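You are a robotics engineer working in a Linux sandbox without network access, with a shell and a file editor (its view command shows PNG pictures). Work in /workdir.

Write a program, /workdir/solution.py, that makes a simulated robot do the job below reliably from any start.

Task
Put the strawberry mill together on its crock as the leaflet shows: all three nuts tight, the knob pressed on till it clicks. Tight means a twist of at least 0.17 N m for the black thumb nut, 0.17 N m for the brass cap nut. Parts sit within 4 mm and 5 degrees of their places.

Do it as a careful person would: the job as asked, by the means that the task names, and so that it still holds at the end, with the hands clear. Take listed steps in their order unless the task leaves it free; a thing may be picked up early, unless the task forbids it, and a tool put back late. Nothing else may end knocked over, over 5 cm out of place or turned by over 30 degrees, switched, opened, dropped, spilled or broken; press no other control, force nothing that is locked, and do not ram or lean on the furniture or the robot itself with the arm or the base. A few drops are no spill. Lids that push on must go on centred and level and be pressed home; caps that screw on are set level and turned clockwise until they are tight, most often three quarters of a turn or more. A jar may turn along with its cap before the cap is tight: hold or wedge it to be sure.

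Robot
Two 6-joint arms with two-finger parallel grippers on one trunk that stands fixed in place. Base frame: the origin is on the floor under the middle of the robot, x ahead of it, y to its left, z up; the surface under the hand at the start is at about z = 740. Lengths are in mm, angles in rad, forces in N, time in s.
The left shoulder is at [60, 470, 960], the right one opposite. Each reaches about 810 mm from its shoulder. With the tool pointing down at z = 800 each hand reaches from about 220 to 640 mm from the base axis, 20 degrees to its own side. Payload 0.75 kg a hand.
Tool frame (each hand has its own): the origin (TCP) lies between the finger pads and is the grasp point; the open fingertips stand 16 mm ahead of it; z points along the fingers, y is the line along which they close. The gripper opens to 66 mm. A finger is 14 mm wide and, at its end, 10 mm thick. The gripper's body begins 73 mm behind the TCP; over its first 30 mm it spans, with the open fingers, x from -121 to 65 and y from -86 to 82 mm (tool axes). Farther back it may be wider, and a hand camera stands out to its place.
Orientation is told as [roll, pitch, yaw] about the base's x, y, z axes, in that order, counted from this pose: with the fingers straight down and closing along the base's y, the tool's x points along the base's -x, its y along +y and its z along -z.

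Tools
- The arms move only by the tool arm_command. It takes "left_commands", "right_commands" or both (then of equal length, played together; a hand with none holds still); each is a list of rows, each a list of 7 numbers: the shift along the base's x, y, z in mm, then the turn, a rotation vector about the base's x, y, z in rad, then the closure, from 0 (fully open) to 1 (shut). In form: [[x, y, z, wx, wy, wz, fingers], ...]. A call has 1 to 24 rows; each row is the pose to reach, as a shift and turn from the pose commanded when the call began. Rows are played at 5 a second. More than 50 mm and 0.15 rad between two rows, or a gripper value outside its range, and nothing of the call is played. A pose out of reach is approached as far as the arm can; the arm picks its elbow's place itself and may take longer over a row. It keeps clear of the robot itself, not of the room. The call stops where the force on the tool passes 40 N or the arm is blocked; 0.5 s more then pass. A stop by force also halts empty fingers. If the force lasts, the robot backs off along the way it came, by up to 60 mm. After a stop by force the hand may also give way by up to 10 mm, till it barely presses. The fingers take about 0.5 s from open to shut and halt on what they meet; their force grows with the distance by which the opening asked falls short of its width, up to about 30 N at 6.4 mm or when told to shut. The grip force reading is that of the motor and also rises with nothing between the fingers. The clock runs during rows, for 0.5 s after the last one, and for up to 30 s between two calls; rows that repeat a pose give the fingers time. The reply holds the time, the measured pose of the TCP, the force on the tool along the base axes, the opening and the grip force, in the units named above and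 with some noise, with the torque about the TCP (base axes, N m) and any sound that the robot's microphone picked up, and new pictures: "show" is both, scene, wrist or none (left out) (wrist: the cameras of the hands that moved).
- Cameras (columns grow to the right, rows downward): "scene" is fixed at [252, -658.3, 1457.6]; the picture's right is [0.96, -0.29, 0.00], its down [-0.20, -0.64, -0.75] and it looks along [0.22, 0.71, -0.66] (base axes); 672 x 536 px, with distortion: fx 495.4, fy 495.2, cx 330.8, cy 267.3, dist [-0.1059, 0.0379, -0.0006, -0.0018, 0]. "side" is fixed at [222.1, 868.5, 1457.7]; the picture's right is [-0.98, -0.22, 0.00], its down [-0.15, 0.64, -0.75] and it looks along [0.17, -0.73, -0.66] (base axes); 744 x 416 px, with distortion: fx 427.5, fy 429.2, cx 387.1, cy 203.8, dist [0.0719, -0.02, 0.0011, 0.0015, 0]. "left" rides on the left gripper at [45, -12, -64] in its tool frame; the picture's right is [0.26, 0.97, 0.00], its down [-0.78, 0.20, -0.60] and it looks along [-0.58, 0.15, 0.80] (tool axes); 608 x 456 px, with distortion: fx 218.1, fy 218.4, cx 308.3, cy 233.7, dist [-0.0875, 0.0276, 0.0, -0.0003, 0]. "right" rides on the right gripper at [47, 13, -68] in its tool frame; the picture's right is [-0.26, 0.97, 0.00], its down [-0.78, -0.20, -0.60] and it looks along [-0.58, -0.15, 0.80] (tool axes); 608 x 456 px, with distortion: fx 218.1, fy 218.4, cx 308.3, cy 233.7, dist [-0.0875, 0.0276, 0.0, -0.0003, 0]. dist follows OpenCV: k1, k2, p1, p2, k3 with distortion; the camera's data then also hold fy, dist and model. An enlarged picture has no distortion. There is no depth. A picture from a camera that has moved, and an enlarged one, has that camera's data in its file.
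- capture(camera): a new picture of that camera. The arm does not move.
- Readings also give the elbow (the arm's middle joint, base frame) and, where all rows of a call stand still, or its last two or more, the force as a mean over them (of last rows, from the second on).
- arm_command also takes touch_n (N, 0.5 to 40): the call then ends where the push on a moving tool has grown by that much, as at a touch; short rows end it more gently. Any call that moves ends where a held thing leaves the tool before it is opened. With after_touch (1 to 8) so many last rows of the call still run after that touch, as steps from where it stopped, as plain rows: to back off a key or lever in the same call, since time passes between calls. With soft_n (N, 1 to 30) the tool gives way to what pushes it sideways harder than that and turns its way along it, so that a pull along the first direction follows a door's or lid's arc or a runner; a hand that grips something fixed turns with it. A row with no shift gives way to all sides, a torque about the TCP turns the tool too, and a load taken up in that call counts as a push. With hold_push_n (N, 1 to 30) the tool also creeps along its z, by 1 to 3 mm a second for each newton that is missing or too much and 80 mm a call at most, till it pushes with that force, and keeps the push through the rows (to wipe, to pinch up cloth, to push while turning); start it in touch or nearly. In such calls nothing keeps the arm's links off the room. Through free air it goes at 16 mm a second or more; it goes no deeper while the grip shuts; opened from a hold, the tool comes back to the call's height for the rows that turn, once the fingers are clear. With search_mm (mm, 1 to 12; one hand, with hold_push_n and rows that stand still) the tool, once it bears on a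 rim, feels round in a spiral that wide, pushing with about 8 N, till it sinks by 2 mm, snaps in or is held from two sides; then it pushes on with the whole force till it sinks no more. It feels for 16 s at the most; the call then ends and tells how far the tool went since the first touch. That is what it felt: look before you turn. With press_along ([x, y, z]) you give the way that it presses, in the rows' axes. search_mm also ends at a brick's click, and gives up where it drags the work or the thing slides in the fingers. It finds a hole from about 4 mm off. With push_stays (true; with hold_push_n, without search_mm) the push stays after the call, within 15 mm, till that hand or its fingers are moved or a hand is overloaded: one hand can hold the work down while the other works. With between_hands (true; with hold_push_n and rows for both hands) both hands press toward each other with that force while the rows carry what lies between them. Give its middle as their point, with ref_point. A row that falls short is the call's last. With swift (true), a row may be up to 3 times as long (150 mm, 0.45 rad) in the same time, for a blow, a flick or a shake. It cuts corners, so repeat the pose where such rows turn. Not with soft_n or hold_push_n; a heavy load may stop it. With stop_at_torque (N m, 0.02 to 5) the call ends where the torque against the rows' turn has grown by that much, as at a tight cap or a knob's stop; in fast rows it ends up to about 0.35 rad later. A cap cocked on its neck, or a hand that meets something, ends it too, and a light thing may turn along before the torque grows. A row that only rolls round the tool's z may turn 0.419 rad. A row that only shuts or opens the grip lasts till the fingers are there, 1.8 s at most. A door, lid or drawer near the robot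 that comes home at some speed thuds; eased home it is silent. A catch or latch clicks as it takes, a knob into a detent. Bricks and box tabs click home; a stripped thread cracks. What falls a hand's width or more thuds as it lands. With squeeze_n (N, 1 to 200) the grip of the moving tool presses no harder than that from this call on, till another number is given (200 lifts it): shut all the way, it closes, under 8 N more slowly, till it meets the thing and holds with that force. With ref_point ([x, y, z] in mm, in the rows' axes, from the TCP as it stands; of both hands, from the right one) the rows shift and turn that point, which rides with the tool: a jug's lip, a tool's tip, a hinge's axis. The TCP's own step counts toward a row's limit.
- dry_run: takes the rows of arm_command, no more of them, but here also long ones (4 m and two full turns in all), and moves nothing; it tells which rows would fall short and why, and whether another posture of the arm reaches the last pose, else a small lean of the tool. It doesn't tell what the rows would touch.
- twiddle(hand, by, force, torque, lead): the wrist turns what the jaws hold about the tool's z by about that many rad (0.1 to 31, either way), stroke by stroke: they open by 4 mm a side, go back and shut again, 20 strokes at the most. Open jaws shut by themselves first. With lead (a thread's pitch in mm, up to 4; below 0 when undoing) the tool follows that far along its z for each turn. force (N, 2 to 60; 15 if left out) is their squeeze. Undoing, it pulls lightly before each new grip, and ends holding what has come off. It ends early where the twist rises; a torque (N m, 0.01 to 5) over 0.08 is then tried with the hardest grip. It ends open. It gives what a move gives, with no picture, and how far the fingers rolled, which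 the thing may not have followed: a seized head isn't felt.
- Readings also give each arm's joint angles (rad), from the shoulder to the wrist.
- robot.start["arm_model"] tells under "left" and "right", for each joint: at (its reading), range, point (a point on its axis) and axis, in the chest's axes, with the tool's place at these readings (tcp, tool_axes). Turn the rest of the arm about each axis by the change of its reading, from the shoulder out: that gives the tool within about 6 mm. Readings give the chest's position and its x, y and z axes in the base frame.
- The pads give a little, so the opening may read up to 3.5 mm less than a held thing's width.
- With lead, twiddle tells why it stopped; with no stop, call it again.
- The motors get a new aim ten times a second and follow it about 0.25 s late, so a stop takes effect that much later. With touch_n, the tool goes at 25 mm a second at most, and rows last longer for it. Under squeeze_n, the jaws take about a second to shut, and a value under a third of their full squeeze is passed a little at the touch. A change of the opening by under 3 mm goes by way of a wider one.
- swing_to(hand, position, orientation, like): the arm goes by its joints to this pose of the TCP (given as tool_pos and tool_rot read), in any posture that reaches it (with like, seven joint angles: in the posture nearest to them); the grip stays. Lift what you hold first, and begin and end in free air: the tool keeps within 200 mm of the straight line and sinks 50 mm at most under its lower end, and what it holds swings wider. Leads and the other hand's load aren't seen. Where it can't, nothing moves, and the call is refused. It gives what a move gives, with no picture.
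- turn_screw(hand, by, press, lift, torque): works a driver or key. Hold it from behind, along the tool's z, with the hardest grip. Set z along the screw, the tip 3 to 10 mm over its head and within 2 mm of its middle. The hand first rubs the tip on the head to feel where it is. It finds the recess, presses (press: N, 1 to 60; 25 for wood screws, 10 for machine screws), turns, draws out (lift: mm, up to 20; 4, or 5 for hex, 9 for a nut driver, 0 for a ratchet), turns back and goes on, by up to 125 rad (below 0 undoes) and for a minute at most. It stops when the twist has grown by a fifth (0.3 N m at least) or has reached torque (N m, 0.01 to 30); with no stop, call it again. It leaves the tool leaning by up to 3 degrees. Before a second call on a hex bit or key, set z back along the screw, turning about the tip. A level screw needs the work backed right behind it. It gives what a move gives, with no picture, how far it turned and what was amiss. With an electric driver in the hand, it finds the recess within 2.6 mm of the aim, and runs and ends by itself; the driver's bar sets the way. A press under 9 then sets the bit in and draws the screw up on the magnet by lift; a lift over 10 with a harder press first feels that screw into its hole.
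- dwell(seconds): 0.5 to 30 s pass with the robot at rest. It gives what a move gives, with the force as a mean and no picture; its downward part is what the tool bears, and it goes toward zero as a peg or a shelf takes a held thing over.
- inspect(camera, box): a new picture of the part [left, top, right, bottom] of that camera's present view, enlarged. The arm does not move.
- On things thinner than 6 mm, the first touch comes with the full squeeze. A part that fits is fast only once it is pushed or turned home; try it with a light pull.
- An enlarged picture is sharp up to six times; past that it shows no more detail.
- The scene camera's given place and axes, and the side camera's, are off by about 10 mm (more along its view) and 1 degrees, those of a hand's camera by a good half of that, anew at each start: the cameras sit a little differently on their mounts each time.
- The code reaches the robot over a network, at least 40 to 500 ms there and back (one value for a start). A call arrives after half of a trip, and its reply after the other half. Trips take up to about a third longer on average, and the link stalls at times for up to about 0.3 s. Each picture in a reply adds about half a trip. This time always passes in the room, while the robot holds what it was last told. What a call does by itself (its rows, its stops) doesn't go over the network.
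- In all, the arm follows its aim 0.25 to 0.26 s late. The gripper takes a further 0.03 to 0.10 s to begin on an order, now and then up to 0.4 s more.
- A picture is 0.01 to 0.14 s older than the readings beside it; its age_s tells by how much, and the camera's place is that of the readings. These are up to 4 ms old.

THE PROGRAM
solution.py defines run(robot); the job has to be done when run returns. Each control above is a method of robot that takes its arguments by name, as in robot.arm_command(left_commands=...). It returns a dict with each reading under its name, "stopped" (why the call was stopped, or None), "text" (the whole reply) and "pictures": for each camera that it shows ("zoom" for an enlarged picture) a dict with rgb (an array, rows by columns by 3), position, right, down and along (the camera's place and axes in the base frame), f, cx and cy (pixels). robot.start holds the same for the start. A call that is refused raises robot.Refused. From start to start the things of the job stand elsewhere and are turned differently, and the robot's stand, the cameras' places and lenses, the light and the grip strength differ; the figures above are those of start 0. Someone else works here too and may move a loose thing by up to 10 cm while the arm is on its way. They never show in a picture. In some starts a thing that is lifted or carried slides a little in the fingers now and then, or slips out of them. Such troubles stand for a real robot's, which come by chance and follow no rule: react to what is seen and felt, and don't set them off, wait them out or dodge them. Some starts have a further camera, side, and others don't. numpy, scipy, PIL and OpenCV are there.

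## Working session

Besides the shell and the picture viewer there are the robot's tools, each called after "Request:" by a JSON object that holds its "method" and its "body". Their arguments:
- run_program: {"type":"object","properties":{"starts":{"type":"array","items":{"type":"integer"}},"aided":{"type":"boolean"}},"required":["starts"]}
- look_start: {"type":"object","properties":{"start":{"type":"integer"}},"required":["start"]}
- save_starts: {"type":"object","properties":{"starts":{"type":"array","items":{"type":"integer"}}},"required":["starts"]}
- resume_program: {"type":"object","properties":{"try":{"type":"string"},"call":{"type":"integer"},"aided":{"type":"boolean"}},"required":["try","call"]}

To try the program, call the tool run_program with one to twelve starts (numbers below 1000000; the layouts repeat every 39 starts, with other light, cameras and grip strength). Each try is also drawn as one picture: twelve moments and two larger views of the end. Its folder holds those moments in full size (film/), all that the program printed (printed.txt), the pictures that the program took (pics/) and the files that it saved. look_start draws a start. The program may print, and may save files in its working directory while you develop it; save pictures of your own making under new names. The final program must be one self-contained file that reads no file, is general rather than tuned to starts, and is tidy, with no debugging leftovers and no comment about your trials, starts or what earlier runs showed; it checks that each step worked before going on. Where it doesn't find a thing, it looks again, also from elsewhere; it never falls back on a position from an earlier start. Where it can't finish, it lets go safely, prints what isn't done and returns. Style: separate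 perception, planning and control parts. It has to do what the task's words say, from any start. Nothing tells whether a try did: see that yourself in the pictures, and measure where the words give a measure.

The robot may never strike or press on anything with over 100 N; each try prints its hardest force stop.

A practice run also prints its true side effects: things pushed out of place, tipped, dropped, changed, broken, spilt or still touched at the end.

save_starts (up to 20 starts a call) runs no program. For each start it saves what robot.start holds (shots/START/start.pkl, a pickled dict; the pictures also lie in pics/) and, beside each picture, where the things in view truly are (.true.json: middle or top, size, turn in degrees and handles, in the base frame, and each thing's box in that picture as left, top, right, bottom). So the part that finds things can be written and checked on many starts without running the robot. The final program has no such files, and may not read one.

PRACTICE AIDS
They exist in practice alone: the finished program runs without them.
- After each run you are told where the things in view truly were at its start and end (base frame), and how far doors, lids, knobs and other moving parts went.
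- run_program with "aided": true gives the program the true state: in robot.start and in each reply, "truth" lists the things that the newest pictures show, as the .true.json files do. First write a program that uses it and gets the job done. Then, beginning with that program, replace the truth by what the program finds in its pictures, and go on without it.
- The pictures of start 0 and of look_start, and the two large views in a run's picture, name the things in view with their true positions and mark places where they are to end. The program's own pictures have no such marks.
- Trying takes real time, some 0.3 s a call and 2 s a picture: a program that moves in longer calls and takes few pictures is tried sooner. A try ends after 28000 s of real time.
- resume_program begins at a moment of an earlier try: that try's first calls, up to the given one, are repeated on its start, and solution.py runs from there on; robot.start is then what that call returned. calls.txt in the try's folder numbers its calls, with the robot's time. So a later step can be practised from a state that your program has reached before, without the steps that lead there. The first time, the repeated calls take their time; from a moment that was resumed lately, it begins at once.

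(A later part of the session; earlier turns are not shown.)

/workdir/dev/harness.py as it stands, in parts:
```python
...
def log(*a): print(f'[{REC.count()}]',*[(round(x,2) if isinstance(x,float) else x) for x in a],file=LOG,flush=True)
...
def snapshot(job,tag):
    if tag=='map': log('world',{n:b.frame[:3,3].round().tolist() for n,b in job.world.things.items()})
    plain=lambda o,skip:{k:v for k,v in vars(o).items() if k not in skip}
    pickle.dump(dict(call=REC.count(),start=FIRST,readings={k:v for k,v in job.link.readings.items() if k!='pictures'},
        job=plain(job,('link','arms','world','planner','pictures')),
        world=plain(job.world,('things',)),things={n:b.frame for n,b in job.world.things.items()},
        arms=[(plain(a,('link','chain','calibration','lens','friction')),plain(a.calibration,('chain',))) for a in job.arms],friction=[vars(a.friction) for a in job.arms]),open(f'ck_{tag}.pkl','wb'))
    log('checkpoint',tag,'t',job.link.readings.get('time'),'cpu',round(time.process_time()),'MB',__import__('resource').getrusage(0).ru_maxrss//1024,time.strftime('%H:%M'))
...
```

```bash
cd /workdir; sed -i "s/('link','arms','world','planner','pictures')/('link','arms','world','planner','pictures','latest')/" dev/harness.py; cat > dev/lg.sh <<'E'
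lg () { awk -v a=$2 -v b=$3 '{n=substr($1,2)+0} /^\[/ && n>=a && n<=b' runs/$1/log.txt | grep -v pickle | cut -c1-${4:-130}; }
ev () { grep -E "^\[.*(shift|fetch|SETBACK|STOPPED|SOUND|workplace)" runs/$1/log.txt | grep -v pickle | cut -c1-${2:-120}; }
E
source dev/lg.sh; ev 040_start16; n=$(grep "fetch cap" runs/040_start16/log.txt | head -1 | tr -d '[' | cut -d']' -f1); lg 040_start16 $n $((n+110)) 150 | grep -v "down\|hover"
```

```text
[75] workplace [ 418. -148.] -17.21 2.23 now 96.13 0.8
[75] shift knob right 0.07 [ 450. -370.  744.]
[122] workplace [ 414.95 -149.99] -17.91 0.74 now 0.74 0.68
[122] fetch hopper left 1.7 35.0 27.8 27.8
[173] shift sieve left 0.29 [390. -10. 740.]
[201] fetch sieve right 0.51 12.0 33 33
[251] shift paddle left 0.2 [380. -20. 740.]
[274] fetch paddle right 0.16 0.0 34 34
[327] fetch bar right 0.15 0.0 48 48
[370] fetch nut right 0.11 0.0 47 47
[373] SETBACK nut the nut is not where it was 
[383] fetch nut right 0.15 0.0 47 47
[405] SETBACK nut the nut sits askew in the fingers 
[428] fetch nut right 0.13 0.0 47 47
[542] STOPPED arm_command stopped in row 19 (right hand): the torque grew by the amount asked; the commanded pose is now
[564] fetch second nut right 0.07 0.0 47 47
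[592] SETBACK second nut the second nut sits askew in the fingers 
[613] fetch second nut right 0.07 0.0 47 47
[721] STOPPED arm_command stopped in row 18 (right hand): the torque grew by the amount asked; the commanded pose is now
[733] fetch crank right 1.63 -24.0 28.2 42.2
[781] shift cap right 0.78 [ 490. -420.  744.]
[792] SETBACK cap the cap is not in the fingers 
[793] STOPPED arm_command stopped in row 1 (right hand): the held thing left the tool; the commanded pose is now the mea
[804] shift cap right 1.19 [ 490. -420.  744.]
[828] fetch cap right 0.08 0.0 45 45
[879] SETBACK cap the place for the cap is not to be seen 
[894] fetch cap right 0.08 0.0 45 45
[914] SETBACK cap the crock is not where it was 
[1005] SETBACK cap the crock is not to be found 
[1088] SETBACK cap the crock is not to be found 
[1169] SETBACK cap the crock is not to be found 
[1250] SETBACK cap the crock is not to be found 
[828] fetch cap right 0.08 0.0 45 45
[831] locate cap 0.79 372 [ 1.1  1.  -0.5 -0.1 -0.1  0. ] 0.11
[834] at 14 [ 0.2  0.  -1.9  0.4 -0.2 -0.2]
[835] locate cap 0.81 373 [-0.4 -0.2  0.3 -0.1 -0.1 -0. ] 0.1
[842] at 0 [-0.6 -0.3 -0.5  0.   0.1  0. ]
[843] shut 22.3 23
[845] locate cap 0.64 372 [ 0.   1.1  0.6  0.1 -0.2 -0. ] 0.11
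[845] grip 22.3 [ 1.04  0.32 21.95] [-0.1 -0.2]
[847] locate cap 0.58 372 [ 0.3  0.2  0.3 -0.2  0.1 -0. ] 0.11
[847] grip 22.3 [ 1.14  0.29 21.84] [-0.4  0.2]
[847] vantage 0.51 [0. 0. 0.]
[849] locate hopper+bar 0.47 243 [ 0.1  0.3  0.2 -0.2 -0.  -0.2] 0.23
[851] locate thread 0.57 118 [-0.1 -1.3  0.2 -0.   0.  -0. ] 0.04
[854] locate thread 0.34 177 [ 5.4  0.7 -2.2  0.   0.  -0. ] 0.04
[854] sighted [-0.05 -1.22 -0.01]
[855] locate cap 0.58 372 [0.  0.1 0.1 0.1 0.1 0. ] 0.06
[855] grip 21.9 [ 1.2   0.28 21.76] [-0.9 -0.1]
[857] locate cap 0.57 372 [1.3 0.3 0.3 0.1 0.1 0. ] 0.06
[857] grip 21.9 [ 1.22  0.24 21.77] [-0.6 -0.3]
[865] lowered cap 1.52
[867] first turn 1.52 0.3 [ 1.1  1.5  0.3 -0.1 -0.1 39.4]
[870] locate cap 0.67 370 [ 0.8  0.4  0.5  0.3 -0.7  0. ] 0.11
[870] grip 21.3 [ 1.23  0.37 21.6 ] [0.1 0.5]
[870] vantage 0.4 [0. 0. 0.]
[872] locate hopper+bar 0.33 400 [-1.7 -0.5 14.3 -0.7  0.3  1.1] 0.26
[876] locate thread 0.0 0 [0. 0. 0. 0. 0. 0.] 0.01
[879] locate thread 0.19 85 [-4.6  4.3  1.2  0.   0.   0. ] 0.04
[879] SETBACK cap the place for the cap is not to be seen 
[884] locate cap 0.6 369 [ 1.2 -0.1  0.1 -0.1 -0.2  0. ] 0.17
[884] grip 21.3 [ 1.32  0.4  21.6 ] [-0.5  2.1]
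[894] fetch cap right 0.08 0.0 45 45
[897] locate cap 0.74 400 [ -3.7 -12.2  10.6  -1.5   0.1   0. ] 0.13
[900] at 14 [-0.6 -0.2 -1.7 -1.1  0.   0.1]
[901] locate cap 0.75 400 [ 0.1  0.2  0.1 -1.4  0.1  0. ] 0.1
[906] at 0 [-0.4  0.5 -0.7 -0.   0.   0.1]
[907] shut 22.0 23
[909] locate cap 0.63 373 [-0.1  0.6  0.2 -1.6  0.   0. ] 0.11
[909] grip 22.0 [ 0.82  0.02 22.67] [0.9 1.4]
[911] locate cap 0.46 367 [-0.2 -0.4 -0.7  1.  -6.   0.2] 0.12
[911] grip 21.3 [ 0.45 -0.11 23.19] [-5.8  1.1]
[911] vantage 0.5 [0. 0. 0.]
[913] locate hopper+bar 0.06 253 [ 3.2 -4.8  2.2  0.2  0.   0.6] 0.31
[914] locate hopper+bar 0.11 299 [ 32.8 -16.7  13.5   0.1  -0.3 -11.1] 0.35
[914] SETBACK cap the crock is not where it was 
[919] locate cap 0.61 354 [ 1.6  0.2 -2.8  1.8  0.4  0.2] 0.11
[919] grip 20.8 [-0.68 -0.37 26.14] [-5.4 -1.5]
[934] locate hopper+bar 0.07 400 [-5.8 -5.4 -8.4  0.5  1.2 -2.4] 1.37
[937] locate hopper+bar 0.06 400 [-27.  -28.   -4.    0.6   0.2  -0.1] 1.57
```

View /workdir/runs/040_start22/film.png

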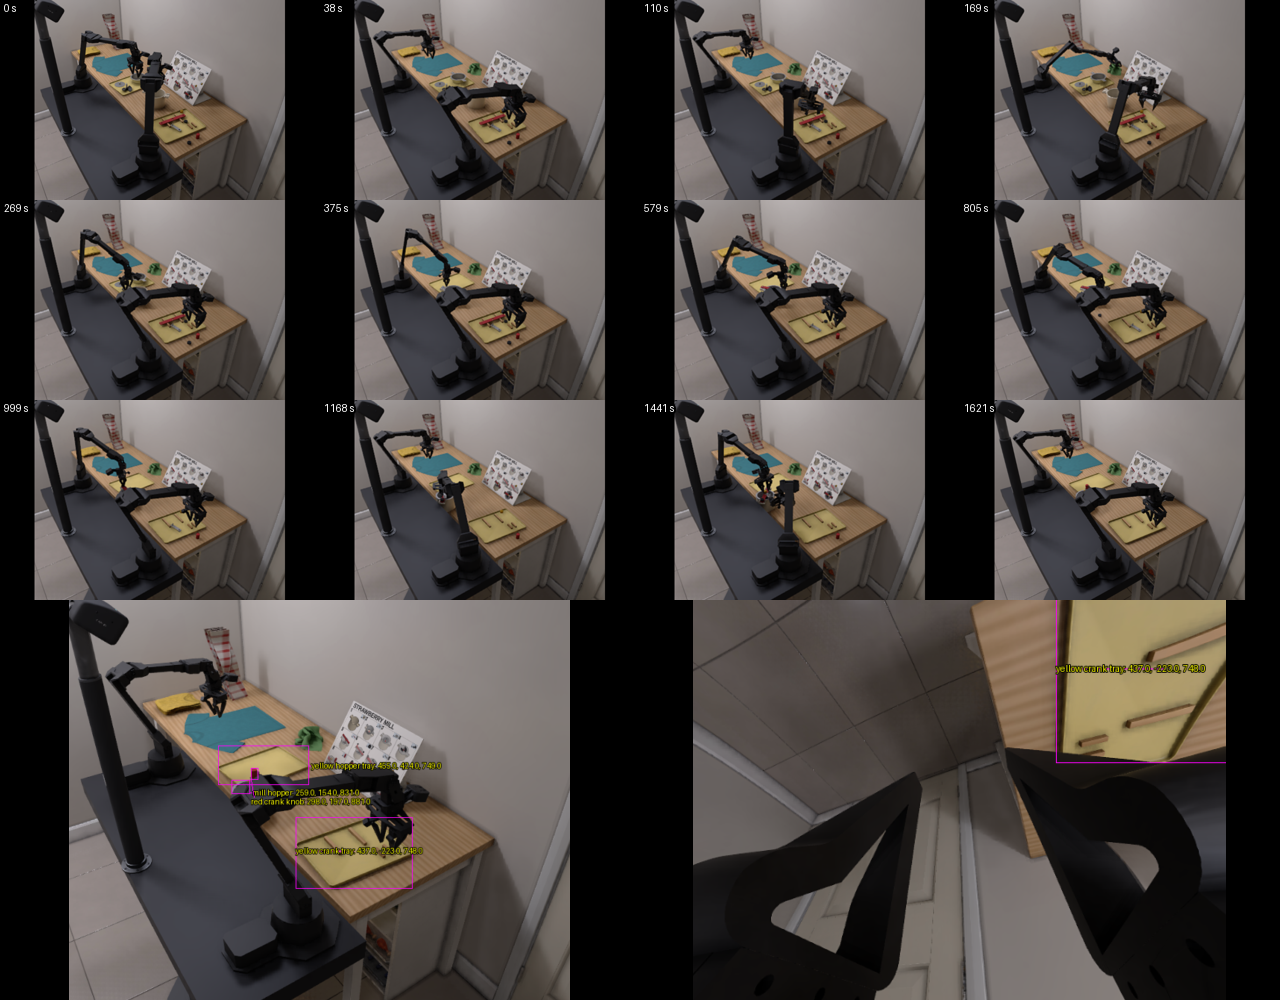

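```bash
cd /workdir; for r in runs/039* runs/040*; do echo -n "${r#runs/} "; awk '/lowered (nut|second|cap)/{n=$3} /first turn/{printf "%s %s>%s | ", substr(n,1,3), $4, $5}' $r/log.txt; echo; done; source dev/lg.sh; lg 040_start16 733 793 150 | grep -v "down"
```

```text
039_start1 nut 5.49>4.43 | sec 5.24>3.68 | cap 5.65>4.75 | 
039_start2 nut 5.87>5.0 | sec 5.78>4.25 | cap 6.62>5.13 | 
039_start4 nut 5.32>4.01 | sec 8.77>5.96 | cap 4.58>3.68 | 
039_start5 
039_start6 nut 5.87>4.24 | sec 6.16>4.76 | cap 5.64>4.36 | 
039_start7 nut 5.61>4.67 | sec 5.02>4.33 | 
039_start8 nut 5.52>3.34 | sec 5.35>4.35 | cap 6.15>5.34 | 
039_start9 nut 6.09>3.92 | sec 5.95>4.46 | cap 7.57>5.36 | 
040_start10 nut 5.4>4.22 | sec 5.53>4.15 | cap 5.8>4.9 | 
040_start11 nut 5.96>3.99 | sec 5.24>3.07 | cap 5.04>4.02 | 
040_start12 nut 4.79>3.46 | sec 5.35>4.63 | cap 5.26>4.24 | 
040_start13 nut 6.39>5.31 | sec 6.78>5.46 | cap 6.33>5.18 | 
040_start15 nut 6.32>3.16 | sec 7.39>5.39 | cap 5.04>3.96 | 
040_start16 nut 8.27>3.08 | sec 5.74>4.63 | cap 1.52>0.3 | 
040_start17 nut 5.48>4.58 | sec 5.33>3.98 | cap 6.25>4.85 | 
040_start18 nut 4.99>3.58 | sec 4.72>2.94 | cap 5.4>4.03 | 
040_start19 nut 5.69>4.59 | sec 5.47>4.46 | cap 4.55>3.35 | 
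040_start20 nut 5.66>4.58 | sec 5.55>4.22 | cap 5.72>4.85 | 
040_start21 nut 7.12>4.32 | sec 5.1>3.46 | cap 5.09>3.89 | 
040_start22 nut 6.44>5.46 | sec 6.31>5.11 | cap 6.49>5.43 | 
[733] fetch crank right 1.63 -24.0 28.2 42.2
[736] locate crank 0.67 400 [-0.1  0.8 -0.4 -0.9 -1.8 -0.1] 0.24
[737] at 14 [-0.2  1.  -0.8 -0.1 -0.   0.1]
[738] locate crank 0.68 400 [ 0.3 -0.1 -0.7 -0.4  0.2 -0.1] 0.19
[746] at 0 [-1.  -1.  -1.3  0.   0.3  0. ]
[747] shut 18.3 20.2
[749] locate crank 0.66 400 [ 0.   0.8  0.3 -0.4  0.2  0.1] 0.21
[749] grip 18.3 [-23.85   0.18   9.64] [0.5 0.5]
[753] locate crank 0.52 400 [ 0.1 -0.1  0.2 -0.1  0.5  0. ] 0.3
[753] grip 18.3 [-23.89   0.23   9.69] [0.4 0.3]
[753] vantage 0.52 [0. 0. 0.]
[755] locate hopper+bar 0.51 167 [-0.2 -0.7  0.3 -0.1  0.2 -0.5] 0.26
[755] hover [-1.5  0.6 28.9 -0.2  0.5  0.8]
[756] locate paddle 0.34 59 [-2.5  1.2  3.   0.1 -0.2 -3.5] 0.13
[757] hover [ 0.8 -0.1 18.3  0.   0.3  0.3]
[758] locate crank 0.51 400 [ 0.  -0.3  0.4  0.   0.1 -0.1] 0.13
[758] grip 18.3 [-23.86   0.17   9.61] [0.3 0. ]
[759] locate paddle 0.37 93 [-0.2  0.   0.6  0.2 -0.2  1.3] 0.15
[767] hover [ 0.2  0.1 11.8  0.2 -0.   0. ]
[772] lowered crank 1.24
[778] locate hopper 0.51 334 [ 0.   0.5 -0.5 -0.  -0.1  0.3] 0.21
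[778] locate crank 0.55 400 [ 1.2 -1.1 -4.6  5.4 -3.1  0.1] 0.47
[778] seated crank 0.51 0.55 [-1.01  1.23 -2.21] 6.17 -0.13 [('crank', [390.0, -164.0, 868.0], -155.0, 9, [849.0, 886.0])]
[781] shift cap right 0.78 [ 490. -420.  744.]
[784] locate cap 0.68 390 [-1.1 -0.3  0.5  0.1  0.2  0. ] 0.12
[785] at 14 [ 0.  -0.4  0.8 -0.1 -0.1  0.1]
[786] locate cap 0.67 367 [-0.   0.1  0.3  0.1 -0.1  0. ] 0.11
[788] at 0 [ 0.2  0.2  0.6 -0.1 -0.4 -0.3]
[789] shut 21.3 23
[791] locate cap 0.21 220 [-1.6 -0.9 -2.9 -3.2 -3.5  0. ] 0.13
[792] locate cap 0.63 351 [  0.3  -1.1 -23.3   0.1   0.1  -0.4] 0.31
[792] SETBACK cap the cap is not in the fingers 
[793] STOPPED arm_command stopped in row 1 (right hand): the held thing left the tool; the commanded pose is now the measured one
```

```bash
cd /workdir; source dev/lg.sh; ev 040_start22; lg 040_start22 560 720 150 | grep -v "down\|hover\|nudge" | head -90
```

```text
[116] workplace [346. 180.] -56.81 1.55 now 22.98 0.0
[143] workplace [345.12 180.7 ] -56.82 1.2 now 1.2 0.0
[143] fetch hopper left 0.17 0.0 27.8 27.8
[182] fetch sieve left 0.08 0.0 33 33
[227] fetch paddle left 0.07 0.0 34 34
[267] shift bar right 0.19 [370. -50. 740.]
[287] fetch bar left 0.96 -24.0 48 48
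[334] shift nut right 0.16 [290.   0. 740.]
[357] fetch nut left 0.08 0.0 47 47
[453] STOPPED arm_command stopped in row 16 (left hand): the torque grew by the amount asked; the commanded pose is now 
[465] shift second nut right 0.13 [290.   0. 740.]
[474] SETBACK second nut the hand cannot get to its place 
[477] shift second nut right 0.17 [290.   0. 740.]
[498] fetch second nut left 0.08 0.0 47 47
[612] STOPPED arm_command stopped in row 3 (left hand): the torque grew by the amount asked; the commanded pose is now t
[627] STOPPED arm_command stopped in row 11 (left hand): the held thing left the tool; the commanded pose is now the mea
[638] SETBACK second nut the second nut is not where it was 
[646] SETBACK second nut the crock is not where it was 
[671] STOPPED arm_command stopped in row 3 (left hand): the torque grew by the amount asked; the commanded pose is now t
[691] fetch crank right 0.86 24.0 42.2 42.2
[740] shift cap right 1.55 [290. -10. 740.]
[765] fetch cap left 0.08 0.0 45 45
[917] STOPPED arm_command stopped in row 7 (left hand): the torque grew by the amount asked; the commanded pose is now t
[955] shift knob right 0.08 [290. -10. 740.]
[978] fetch knob left 0.08 0.0 44 44
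[1020] SOUND heard: snap
[561] stroke True True -2.8 -0.03 0.12
[566] locate nut 0.77 291 [-0.5 -0.1 -0.8 -0.1 -0.2 -0. ] 0.08
[566] nut at [-1.1 -0.   3.9] [([291.0, 255.0, 865.0], -120.0, 0, [858.0, 872.0]), ([385.0, 111.0, 862.0], 65.0, 0, [855.0, 869.0])]
[570] stroke True True -2.8 -0.05 0.14
[575] locate nut 0.76 290 [ 0.1  0.2 -1.  -0.1 -0.3 -0. ] 0.09
[575] nut at [-1.   0.2  3. ] [([290.0, 255.0, 865.0], -82.0, 0, [858.0, 872.0]), ([385.0, 111.0, 862.0], 65.0, 0, [855.0, 869.0])]
[579] stroke True True -2.8 -0.07 0.13
[584] locate nut 0.74 290 [-0.4 -0.1 -0.8 -0.1 -0.3 -0. ] 0.08
[584] nut at [-1.4  0.1  2.1] [([290.0, 254.0, 864.0], -43.0, 0, [857.0, 871.0]), ([385.0, 111.0, 862.0], 65.0, 0, [855.0, 869.0])]
[591] stroke False True -2.8 -0.1 0.18
[596] locate nut 0.74 291 [-0.9  0.2 -0.7 -0.2 -0.4 -0. ] 0.09
[596] nut at [-2.3  0.3  1.4] [([289.0, 255.0, 863.0], 1.0, 0, [856.0, 870.0]), ([385.0, 112.0, 862.0], 65.0, 0, [855.0, 869.0])]
[603] stroke False True -2.79 -0.03 0.47
[608] locate nut 0.73 289 [ 4.6  1.1 -0.9 -0.2 -0.1 -0. ] 0.08
[608] nut at [2.3 1.4 0.5] [([294.0, 256.0, 862.0], 56.0, 0, [855.0, 869.0]), ([293.0, 84.0, 862.0], 31.0, 0, [855.0, 869.0])]
[612] STOPPED arm_command stopped in row 3 (left hand): the torque grew by the amount asked; the commanded pose is now the measured one
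[612] stroke False False 2.76 -0.1 -0.14
[627] STOPPED arm_command stopped in row 11 (left hand): the held thing left the tool; the commanded pose is now the measured one
[627] stroke False False -1.02 -0.1 -0.1
[632] stroke False True -2.76 0.31 0.09
[637] locate nut 0.05 291 [-4.2  2.3  2.6 -0.   0.1 -0. ] 0.11
[638] locate nut 0.11 289 [-13.2  -2.   12.3   0.2   0.2   0. ] 0.11
[638] SETBACK second nut the second nut is not where it was 
[645] locate hopper+bar 0.02 400 [ -7.3 -12.5   1.1   0.    0.3  -0.6] 0.26
[646] locate hopper+bar 0.05 400 [  1.9 -22.1  18.3  -0.8  -0.1  -7. ] 0.28
[646] SETBACK second nut the crock is not where it was 
[655] locate hopper+bar 0.32 400 [-1.5 -0.8 -1.3 -0.1 -0.7 48.5] 1.41
[658] locate hopper+bar 0.36 400 [ 0.4 -2.  -1.1 -0.1 -0.  -0.1] 0.25
[659] locate nut 0.57 283 [-1.3  1.6  0.   1.3 -0.2 30.7] 0.28
[662] locate hopper+bar 0.41 369 [-0.7  0.3 -0.2  0.  -0.2 -0.1] 0.31
[666] locate nut 0.75 289 [ 1.6 -1.5 -4.6 -0.3 -0.3 -0. ] 0.08
[666] nut at [0.3 0.1 1.4] [([314.0, 218.0, 862.0], 9.0, 0, [855.0, 869.0]), ([201.0, 89.0, 862.0], -10.0, 0, [855.0, 869.0])]
[671] STOPPED arm_command stopped in row 3 (left hand): the torque grew by the amount asked; the commanded pose is now the measured one
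[671] stroke False False 2.78 -0.08 -0.06
[691] locate hopper+bar 0.39 400 [ 0.8  0.9 -0.1  0.1 -0.2 -1. ] 0.27
[691] checkpoint sec t 1121.1 cpu 87 MB 257 19:43
[691] fetch crank right 0.86 24.0 42.2 42.2
[695] locate crank 0.67 400 [-0.3 -0.4 -0.2 -0.3  0.3  0.2] 0.17
[697] at 14 [ 1.1 -0.  -1.4  0.3 -0.4  0.1]
[698] locate crank 0.69 400 [-0.1 -0.   0.7  0.   0.  -0. ] 0.24
[700] at 0 [ 0.2  0.7  0.7 -0.1 -0.3  0.3]
[701] shut 18.3 20.2
[703] locate crank 0.64 400 [-0.8 -0.5 -0.2 -0.1 -0.1 -0.1] 0.33
[703] grip 18.3 [-18.1   -0.04  28.89] [ 2.6 -8.7]
[706] locate crank 0.64 400 [-0.4  0.3 -0.1  0.1 -0.1 -0.1] 0.34
[706] grip 18.3 [-18.08  -0.15  28.82] [-0.7 -0.2]
[706] vantage 0.38 [0. 0. 0.]
[708] locate hopper+bar 0.5 259 [-0.5 -0.9 -0.4 -0.2  0.3  0.9] 0.29
[709] locate paddle 0.57 139 [-0.3 -0.1 -0.5  0.2  0.1 -4.2] 0.18
[711] locate crank 0.63 400 [ 0.   0.3 -0.5 -0.1  0.1  0. ] 0.23
[711] grip 18.3 [-18.1   -0.09  28.76] [-0.3 -0.1]
[712] locate paddle 0.49 129 [-0.2 -0.4 -0.1  0.1  0.   0.4] 0.18
```

```bash
cd /workdir; wc -l src/*.py dev/*.py | tail -60; cat dev/lg.sh; cat dev/build.sh
```

```text
    27 dev/f2.py
    14 dev/f3.py
    44 dev/f4.py
    55 dev/f5.py
    43 dev/f6.py
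    13 dev/fr1.py
    23 dev/fr2.py
    14 dev/fr3.py
    13 dev/fr4.py
     7 dev/fr5.py
    18 dev/fr6.py
    15 dev/fr7.py
     7 dev/fr8.py
    20 dev/g1.py
    31 dev/g2.py
    50 dev/g3.py
    20 dev/g4.py
    69 dev/geo.py
    13 dev/h1.py
    98 dev/harness.py
    41 dev/help.py
    20 dev/k1.py
    38 dev/k2.py
     9 dev/l2.py
     8 dev/l3.py
    10 dev/lay.py
    53 dev/lib.py
    12 dev/m.py
     4 dev/main.py
    17 dev/mont.py
    10 dev/mv.py
     7 dev/off.py
    27 dev/ortho.py
    24 dev/p1.py
    41 dev/p2.py
    12 dev/picks.py
    21 dev/plan.py
     7 dev/q.py
    11 dev/q2.py
     2 dev/q3.py
     8 dev/r1.py
    19 dev/rec.py
    28 dev/s1.py
    15 dev/s2.py
     8 dev/showlog.py
    22 dev/t1.py
     5 dev/t2.py
    21 dev/t3.py
     7 dev/t4.py
    17 dev/tr2.py
    12 dev/trays.py
     8 dev/truth.py
     9 dev/worlds.py
    39 dev/x1.py
    40 dev/x2.py
   147 dev/x3_full.py
    33 dev/x4.py
     9 dev/x5.py
    56 dev/xlib.py
  5001 total
lg () { awk -v a=$2 -v b=$3 '{n=substr($1,2)+0} /^\[/ && n>=a && n<=b' runs/$1/log.txt | grep -v pickle | cut -c1-${4:-130}; }
ev () { grep -E "^\[.*(shift|fetch|SETBACK|STOPPED|SOUND|workplace)" runs/$1/log.txt | grep -v pickle | cut -c1-${2:-120}; }
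#!/bin/bash
# build.sh [dev driver ...]: without drivers, the final program (lines marked #dev are left out)
cd /workdir
if [ $# = 0 ]; then cat src/*.py | grep -v '#dev$' > solution.py; else cat src/*.py "$@" > solution.py; fi
python -m py_compile solution.py && wc -l solution.py
```

```bash
cd /workdir; cat src/85_fastening.py src/80_fitting.py
```

```text
# =============================================================================
# Making parts fast
# =============================================================================

TIGHT = 0.26            # the twist that is aimed at, in N m
LEAST_TWIST = 0.19      # what will do where the fingers slip before that
NUT_OPENING = 39.0


class Fastener(Fitter):
    """Screws the nuts down and presses the knob on."""

    def over(self, arm, name, height):
        """The upright tool pose with the fingertips this high over a part's foot."""
        upright = turn_between(arm.tool[:3, 2], -UP) @ arm.tool[:3, :3]
        return pose(self.world.frame(name)[:3, 3] + (height + TIP) * UP, upright)

    def above_seat(self, name):
        return self.world.frame(name)[2, 3] - self.seats(name)[0][2, 3]

    def reach_for(self, name):
        """Bring an open hand over a nut or the knob that is already on its pin; give the arm."""
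        place = self.world.frame(name)[:3, 3]
        arm = self.planner.nearest(place)
        self.park(self.other(arm))
        arm.set_gap(NUT_OPENING)
        self.travel(arm, pose(place + 75 * UP, pointing(bearing(place - arm.shoulder), 0)))
        self.look_at_mill(arm, Doubt(14, 5, 1 * DEG, 6 * DEG))
        arm.settle(self.over(arm, name, 20 + 16 * (name == 'knob')), within=1.5, height=2)
        return arm

    def take(self, arm, name, roll):
        """Roll the open hand to an angle and shut it on a nut or the knob that is on its pin."""
        arm.roll_to(roll, **FAST)
        for doubt in (Doubt(6, 3, 1 * DEG), Doubt(18, 6, 1 * DEG)):
            fit = self.sight(arm, [self.world.things[name]], doubt)
            if fit.score > GOOD_FIT - 0.1:
                break
        else:
            self.mill.remove(name)
            self.lose(name)
        self.world.put(name, levelled(name, fit.move @ self.world.frame(name)))
        log('nut at', (self.world.frame(name)[:3, 3] - self.seats(name)[0][:3, 3]).round(1), [t[1:] for t in truths([name.split()[-1]]) if t[4][1] > 800])  #dev
        arm.settle(self.over(arm, name, 12 if name == 'knob' else 6), within=1, height=1.5)
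        arm.set_gap(0)
        if arm.gap < 17:
            raise Setback(f'the fingers missed the {name}')
        arm.follow([arm.joints], force=-3 * UP, free=False, step=8)

    def let_go(self, arm, name):
        arm.ease()
        arm.set_gap(NUT_OPENING)
        arm.glide(self.over(arm, name, 8))

    def stroke(self, arm, end, pace):
        """Turn a nut clockwise, as far as a roll angle; True if it got tight."""
        while arm.roll > end + 0.1:
            ran_free = arm.roll_to(end, stop_at_torque=BINDING, **pace)
            log('stroke', pace is FAST, ran_free, arm.roll, arm.twist, arm.reading('ft_torque')[2])  #dev
            if ran_free:
                return False
            pace, twists = SLOW, []
            while arm.roll > end - 0.15 and len(twists) < 12 and (len(twists) < 3 or twists[-1] > 0.1):
                arm.roll_by(-0.03)
                twists.append(arm.twist)
                log('nudge', arm.roll, arm.twist, arm.reading('ft_torque')[2])  #dev
                if len(twists) > 1 and min(twists[-2:]) > TIGHT:
                    return True
            if len(twists) == 12 and np.median(twists[-6:]) > LEAST_TWIST:
                return True
        return False

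    def screw_down(self, arm, name, low=-ROLL_LIMIT, high=ROLL_LIMIT):
        """Turn a nut stroke by stroke till it is tight.  The hand starts and ends open round it."""
        for _ in range(int(70 / (high - low))):
            self.take(arm, name, high)
            tight = self.stroke(arm, low, FAST if name != 'cap' and self.above_seat(name) > 2.8 else SLOW)
            self.let_go(arm, name)
            if tight and self.above_seat(name) > 4:
                raise Setback(f'the {name} binds high on its thread')
            if tight:
                return
        raise Setback(f'the {name} does not get tight')

    def look_at_crank(self, arm):
        """See which way the crank points; give how far it has turned since it was last seen."""
        world = self.world
        shaft = world.frame('cap')[:3, 3]
        crank = Body(SHAPES['crank'], standing(*shaft[:2], self.seats('crank')[0][2, 3], yaw_of(world.frame('crank'))))
        for roll in (ROLL_LIMIT, 0.5, -1.8):
            arm.roll_to(roll, **FAST)
            fit = self.sight(arm, [crank], Doubt(3, 2, 3 * DEG, np.pi, crank.frame[:3, 3]), [world.things['cap']])
            if fit.score > POOR_FIT:
                turned = wrap(yaw_of(fit.move @ crank.frame) - yaw_of(world.frame('crank')))
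                for name in ('paddle', 'crank'):
                    world.put(name, world.frame(name) @ standing(0, 0, 0, turned))
                log('crank', fit.score, yaw_of(world.frame('crank')) / DEG, truths(['crank', 'cap']))  #dev
                return turned
        raise Setback('the crank is not to be seen')

    def point_crank(self, arm, yaw, follows):
        """Turn the cap clockwise till the crank, which goes along once the cap is down, points a certain way."""
        for _ in range(16):
            follows = abs(self.look_at_crank(arm)) > 25 * DEG or follows
            need = (yaw_of(self.world.frame('crank')) - yaw) % (2 * np.pi)
            if follows and abs(wrap(need)) < 7 * DEG:
                return
            self.take(arm, 'cap', ROLL_LIMIT)
            end = max(arm.roll - need, -ROLL_LIMIT) if follows else -ROLL_LIMIT
            arm.roll_to(end, stop_at_torque=BINDING, **FAST if not follows and self.above_seat('cap') > 2 else {})
            self.let_go(arm, 'cap')
        raise Setback('the crank does not turn along with its cap')

    def hold_crank(self, arm):
        """Take the crank's end from the side."""
        crank, other = self.world.things['crank'], self.other(arm)
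        joints = arm.calibration.joints_for(shifted(crank.frame @ CRANK_HOLD.tool @ pose((0, 0, -100)), 40 * UP))
        if joints is None:
            raise Setback('the other hand cannot reach the crank')
        arm.set_gap(50)
        arm.swing(arm.joints * (1, 1, 1, 0, 0, 1) - (0, 0, 0, 0, 0.4, 0))
        arm.follow([joints])
        for back, up, doubt in ((60, 22, Doubt(16, 10, 3 * DEG, 6 * DEG)), (25, 6, Doubt(5, 3, 1 * DEG, 3 * DEG))):
            arm.settle(shifted(crank.frame @ CRANK_HOLD.tool @ pose((0, 0, -back)), up * UP), within=2, height=2)
            fit = self.sight(arm, [crank], doubt, self.in_view(arm, 'crank') + fingers_at(other.tool, other.gap))
            if fit.score > POOR_FIT:
                crank = crank.moved(fit.move)
        arm.settle(crank.frame @ CRANK_HOLD.tool, within=2, height=1.5)
        arm.set_gap(0)
        log('holding', arm.gap)  #dev
        if abs(arm.gap - CRANK_HOLD.width) > 4:
            raise Setback('the other hand missed the crank')

    def tighten_cap(self, arm):
        """Screw the cap down while the other hand holds the crank; then turn the crank over the bar."""
        holder = self.other(arm)
        yaw = self.planner.crank_turn(holder, self.world.frame('crank'))
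        self.point_crank(arm, yaw, False)
        facing = wrap(arm.roll + yaw - bearing(arm.tool[:3, 0]))
        middle = np.clip(facing, -ROLL_LIMIT, ROLL_LIMIT)
        arm.roll_to(middle, **FAST)
        self.hold_crank(holder)
        self.screw_down(arm, 'cap', max(facing - 1.75, -ROLL_LIMIT), min(facing + 1.75, ROLL_LIMIT))
        arm.roll_to(middle, **FAST)
        self.withdraw(holder)
        bar = self.world.frame('bar')
        self.point_crank(arm, yaw_of(bar) + np.pi * (bar[:3, 0] @ (arm.shoulder - bar[:3, 3]) < 0), True)

    def press_knob(self, arm):
        """Push the knob, which is in the fingers, down its pin till it clicks."""
        over_pin = arm.tool
        for force in (6, 10, 14, 18, 22, 26, 30):
            if self.link.clicked:
                break
            arm.glide(pose((*over_pin[:2, 3], arm.tool[2, 3]), over_pin[:3, :3]), force=-force * UP, free=False, step=8)
            log('push', force, arm.tool[2, 3] - over_pin[2, 3], arm.reading('contact_force').round(), truths(['knob', 'crank']))  #dev
        self.world.move(['knob'], pose(arm.tool[:3, 3] - over_pin[:3, 3]))
        if not self.link.clicked:
            raise Setback('the knob did not click')

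    def fasten(self, arm, name):
        """Make a nut or the knob fast.  The hand is over it or, just after putting it on, shut on it."""
        if name == 'knob':
            if arm.closure < 1:
                self.take(arm, name, arm.roll)
            self.press_knob(arm)
        else:
            if arm.closure == 1:
                self.let_go(arm, name)
            if name == 'cap':
                self.tighten_cap(arm)
            else:
                self.screw_down(arm, name)
        self.withdraw(arm)
        if name != 'knob' and self.view_from(arm, self.world.things['bar'].middle, 130, 5):
            self.look_at_mill(arm, Doubt(14, 5, 1 * DEG, 8 * DEG))


# =============================================================================
# Putting parts on the mill
# =============================================================================

class Seat:
    """Where a part belongs, and how it gets there."""

    def __init__(self, base, offset, turns, lean, rise, align, play, force, slack):
        self.base, self.offset = base, offset   # the part that it sits on, and its place on that part
        self.turns = turns                      # in how many turns it fits
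        self.lean = lean                        # how far the hand that brings it may lean
        self.rise, self.align = rise, align     # the heights at which it arrives and at which it is lined up
        self.play = play                        # how far off it may be and still go in
        self.force, self.slack = force, slack   # the push that takes it home, and how high it may then stand


SEATS = {'hopper': Seat('crock', (0, 0, 60), 2, ANY_LEAN, 60, 10, 1.5, 3, 3.0),
         'sieve': Seat('hopper', (0, 0, 3), 24, 25 * DEG, 62, 8, 1.5, 3, 3.0),
         'paddle': Seat('sieve', (0, 0, 3), 24, 25 * DEG, 62, 21, 1.3, 3, 3.5),
         'bar': Seat('hopper', (0, 0, 48.6), 2, ANY_LEAN, 36, 25, 0.9, 8, 3.0),
         'nut': Seat('hopper', (STUD_X, 0, 54.6), 24, 0, 45, 11, 1.0, 3, 6.0),
         'second nut': Seat('hopper', (-STUD_X, 0, 54.6), 24, 0, 45, 11, 1.0, 3, 6.0),
         'crank': Seat('paddle', (0, 0, 52), 6, ANY_LEAN, 28, 11, 0.6, 2, 3.0),
         'cap': Seat('paddle', (0, 0, 60), 24, 0, 42, 11, 1.0, 3, 6.0),
         'knob': Seat('crank', (CRANK_ARM, 0, 8), 24, 0, 62, 22, 1.0, 3, 14.0)}
SCREWS = ('nut', 'second nut', 'cap')
# Where to try in turn to get a part in, in units of its play; before some tries the hand looks anew.
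PECKS = [size * heading(k * 144 * DEG + size) for k, size in enumerate([0] * 3 + [1] * 5 + [0] + [1.7] * 5)]
NEW_LOOKS = (0, 2, 8)
ROLL_LIMIT = 2.8
BINDING = 0.22          # the rise in torque at which a turn stops, in N m


class Fitter(Scout):
    """Fetches parts and sets them in their places."""

    def __init__(self, robot):
        super().__init__(robot)
        self.undone = list(SEATS)

    def seats(self, name):
        seat = SEATS[name]
        base = self.world.frame(seat.base)
        return [base @ standing(*seat.offset, 2 * np.pi * k / seat.turns) for k in range(seat.turns)]

    def seat_for(self, name, frame):
        """Of the part's seats, the one that is turned most like a pose."""
        best = max(self.seats(name), key=lambda seat: seat[:3, 0] @ frame[:3, 0])
        return best @ standing(0, 0, 0, yaw_of(inverse(best) @ frame)) if SEATS[name].turns > 6 else best

    def arrange(self, clear_of=None):
        """Drag the crock to where an upright hand reaches all its threads, or else out of a part's way."""
        for _ in range(4):
            plan = self.planner.workplace(self.undone, self.mill, clear_of)
            if plan is None:
                return
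            goal, in_the_way = plan
            way = np.linspace(self.world.frame('crock')[:3, 3], goal[:3, 3], 10)
            for name in in_the_way:
                transfer = self.planner.aside(name, self.planner.nearest(goal[:3, 3]), way)
                if transfer:
                    self.shift(transfer)
            hold = self.planner.drag(goal, self.mill)
            if hold is None:
                raise Setback('the crock cannot be taken by an ear')
            self.drag(hold)

    def free(self, name):
        """Drag the mill away from a part that it hems in, and move that part into the open."""
        before = self.world.frame('crock')[:3, 3]
        self.arrange(name)
        way = np.linspace(before, self.world.frame('crock')[:3, 3], 10)
        transfer = self.planner.aside(name, self.planner.nearest(before), way)
        if transfer:
            self.shift(transfer)
        self.arrange()

    def fetch(self, name):
        """Bring a part over its seat; give the last transfer."""
        seat = SEATS[name]
        for _ in range(4):
            seats = self.seats(name)
            transfer = self.planner.next_leg(name, seats, seat.rise, seat.lean)
            if not transfer:
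                self.free(name)
            elif any(transfer.goal is goal for goal in seats):
                log('fetch', name, transfer.arm.side, transfer.cost, transfer.grasp.lean / DEG, transfer.pick.opening, transfer.place.opening)  #dev
                self.pick(transfer)
                self.travel(transfer.arm, shifted(transfer.goal, seat.rise * UP) @ inverse(transfer.arm.grip))
                return transfer
            else:
                self.shift(transfer)
        raise Setback(f'no hand can bring the {name} to the mill')

    def sight_point(self, arm, body, point, doubt, blockers):
        """Where a point of a body truly is, from two pictures taken with the hand rolled round."""
        information, push = np.diag(np.array([8, 8, 1.5]) ** -2.0), np.zeros(3)
        for roll in (-0.3, ROLL_LIMIT):
            arm.roll_to(roll)
            fit = self.sight(arm, [body], doubt, [Body(SHAPES[arm.held], arm.load), *blockers])
            if fit.score > 0.35:
                found = carry(fit.move, point)
                ray = unit(found - fit.picture.eye)
                across = (np.eye(3) - np.outer(ray, ray)) / 0.25 ** 2
                information, push = information + across, push + across @ (found - point)
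        if not push.any():
            raise Setback(f'the place for the {arm.held} is not to be seen')
        log('sighted', np.linalg.solve(information, push))  #dev
        return point + np.linalg.solve(information, push)

    def look_at_paddle(self, arm):
        """See how the paddle is turned, and where its shaft stands."""
        doubt = Doubt(4, 2, 0.4 * DEG, 12 * DEG)
        fit = self.sight(arm, [self.world.things['paddle']], doubt, self.in_view(arm, 'paddle'))
        if fit.score > POOR_FIT:
            self.world.move(['paddle'], fit.move)

    def line_up_on_pin(self, arm, name, goal):
        """Hold a nut or the knob just over its pin; give the seat under the pin as it is seen."""
        things = self.world.things
        if name == 'knob':
            tip = carry(goal, (0, 0, 18))
            seen = self.sight_point(arm, things['crank'], tip, Doubt(5, 2, 1 * DEG, 6 * DEG), [things['cap']])
        else:
            peg = Body(SHAPES['thread' if name == 'cap' else 'stud'], goal)
            tip, seen = peg.middle, self.sight_point(arm, peg, peg.middle, Doubt(5, 1), [])
        goal = standing(*(goal[:3, 3] + seen - tip), yaw_of(arm.load))
        self.check_grip(arm, SLIGHT_SLIDE)
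        self.hover(arm, goal, SEATS[name].align + 1, 1)
        self.check_grip(arm, SLIGHT_SLIDE)
        if name in SCREWS and (norm(arm.grip[:2, 3]) > 2.5 or norm(arm.grip[:2, 2]) > 4.5 * DEG):
            raise Setback(f'the {name} sits askew in the fingers')
        return goal

    def line_up(self, arm, name):
        """Hold a part just over its seat; give the seat."""
        seat = SEATS[name]
        self.check_grip(arm, SLIDE)
        self.look_at_mill(arm, Doubt(10, 5, 1 * DEG, 3 * DEG))
        goal = self.seat_for(name, arm.load)
        self.hover(arm, goal, seat.rise, 2)
        if name in UPRIGHT:
            return self.line_up_on_pin(arm, name, goal)
        if name == 'crank':
            self.look_at_paddle(arm)
        self.hover(arm, self.seat_for(name, arm.load), seat.align + (8 if name == 'crank' else 4), 1)
        self.check_grip(arm, SLIGHT_SLIDE)
        if name == 'crank':
            self.look_at_paddle(arm)
        else:
            self.glance_at_mill(arm)
        return self.seat_for(name, arm.load)

    def catches(self, arm, goal, height):
        """Give a nut its first turn; True if it has taken the thread."""
        arm.roll_to(-ROLL_LIMIT, stop_at_torque=BINDING)
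        now = self.height(arm, goal)
        log('first turn', height, now, err(arm, goal))  #dev
        return now > 1 and (now < SEATS[arm.held].slack or height - now > 0.6)

    def insert(self, arm, name):
        """Get the held part into its place; give the seat."""
        seat, goal, height = SEATS[name], None, None
        for count, peck in enumerate(PECKS[::2] if name in SCREWS else PECKS):
            if count in NEW_LOOKS or name in SCREWS:
                if count:
                    arm.glide(shifted(arm.tool, (seat.rise - self.height(arm, goal)) * UP), step=12)
                goal, height = self.line_up(arm, name), seat.align
            aim = shifted(goal, seat.play * peck)
            self.hover(arm, aim, height, 0.5 if seat.play > 1 else 0.3)
            height = self.lower(arm, aim, seat.force, 4.0)
            log('lowered', name, height)  #dev
            if self.catches(arm, goal, height) if name in SCREWS else height < seat.slack:
                return goal
            arm.ease()
            if height > seat.align + 12:
                break
            height += 3.5
        raise Setback(f'the {name} does not go in')

    def put_on(self, name):
        """Fetch a part and set it in its place; give the arm.  The fingers stay shut on a nut or the knob."""
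        transfer = self.fetch(name)
        arm = transfer.arm
        goal = self.insert(arm, name)
        if name in UPRIGHT:
            self.world.put(name, arm.load)
            arm.held = None
        else:
            if name in ('sieve', 'paddle'):
                # They have more play than the bar's holes allow for, so they are let go in the very middle.
                arm.ease()
                self.hover(arm, goal, self.height(arm, goal) + 2.2, 0.3)
            self.release(arm, transfer.place.opening, self.seats(name)[0] if name == 'hopper' else goal)
            self.check_seated(arm, name)
        self.mill.append(name)
        return arm

    def offset_on_mill(self, arm, name):
        """Where a part is seen from here, in the frame of its seat; None if it is not seen."""
        world, base = self.world, 'hopper' if 'hopper' in self.mill else 'crock'
        blockers = self.in_view(arm, base) + [world.things[name]]
        around = self.sight(arm, [world.things[base]], Doubt(8, 5, 1 * DEG, 5 * DEG), blockers)
        if around.score > POOR_FIT:
            world.move(self.mill + [name], around.move)
        goal = world.frame(name)
        if name == 'sieve':
            pin = Body(SHAPES['sieve pin'], goal @ pose((0, 0, 3)))
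            fit = self.sight(arm, [pin], Doubt(5, 0.5), self.in_view(arm))
            fit.move = pose(carry(fit.move, pin.middle) - pin.middle)
        else:
            doubt = Doubt(6, 6, 5 * DEG, (30 if name in ('paddle', 'crank') else 4) * DEG)
            fit = self.sight(arm, [world.things[name]], doubt, self.in_view(arm), around.picture)
        off = inverse(goal) @ fit.move @ goal
        log('seated', name, around.score, fit.score, off[:3, 3], tilt_of(off) / DEG, yaw_of(off) / DEG, truths([name]))  #dev
        return off if fit.score > POOR_FIT else None

    def check_seated(self, arm, name):
        """Look whether a part sits as it should on the mill.  The crank hangs a little till its cap is on."""
        world, off = self.world, None
        if name in ('hopper', 'bar', 'crank'):
            arm.set_gap(FULL_GAP)
        for distance, lean, roll in ((95, 5, 0), (110, 10, 70)):
            self.view_from(arm, carry(world.frame('crock'), (0, 0, 110)), distance, lean, roll=roll)
            off = self.offset_on_mill(arm, name)
            if (off is not None and norm(off[:2, 3]) < 3.8 and abs(off[2, 3]) < 4.5
                    and tilt_of(off) < (11 if name == 'crank' else 4) * DEG):
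                shift = off[:2, 3] * (name in ('hopper', 'sieve'))
                world.put(name, world.frame(name) @ standing(*shift, 0, yaw_of(off) * (name != 'bar')))
                return
        if off is None:
            self.lose(name)
        world.put(name, world.frame(name) @ off)
        raise Setback(f'the {name} does not sit right')

    def find_on_mill(self, name):
        """Look for a part that was lost over its seat.  A nut or the knob that is on its pin joins the mill."""
        world, seat = self.world, self.seats(name)[0]
        arm = self.planner.nearest(seat[:3, 3])
        world.things.pop(name, None)
        arm.set_gap(FULL_GAP)
        if not self.view_from(arm, seat[:3, 3], 130, 5):
            return False
        self.look_at_mill(arm, Doubt(10, 5, 1 * DEG, 3 * DEG))
        guess = self.seats(name)[0] @ pose((0, 0, 6))
        fit = self.sight(arm, [Body(SHAPES[name], guess)], Doubt(15, 10, 12 * DEG, np.pi), self.in_view(arm))
        if fit.score < GOOD_FIT:
            return False
        world.put(name, levelled(name, fit.move @ guess))
        off = (inverse(guess) @ world.frame(name))[:3, 3]
        if name in UPRIGHT and norm(off[:2]) < 3.5 and off[2] < SEATS[name].slack - 3:
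            self.mill.append(name)
        del self.missing[name]
        return True
```

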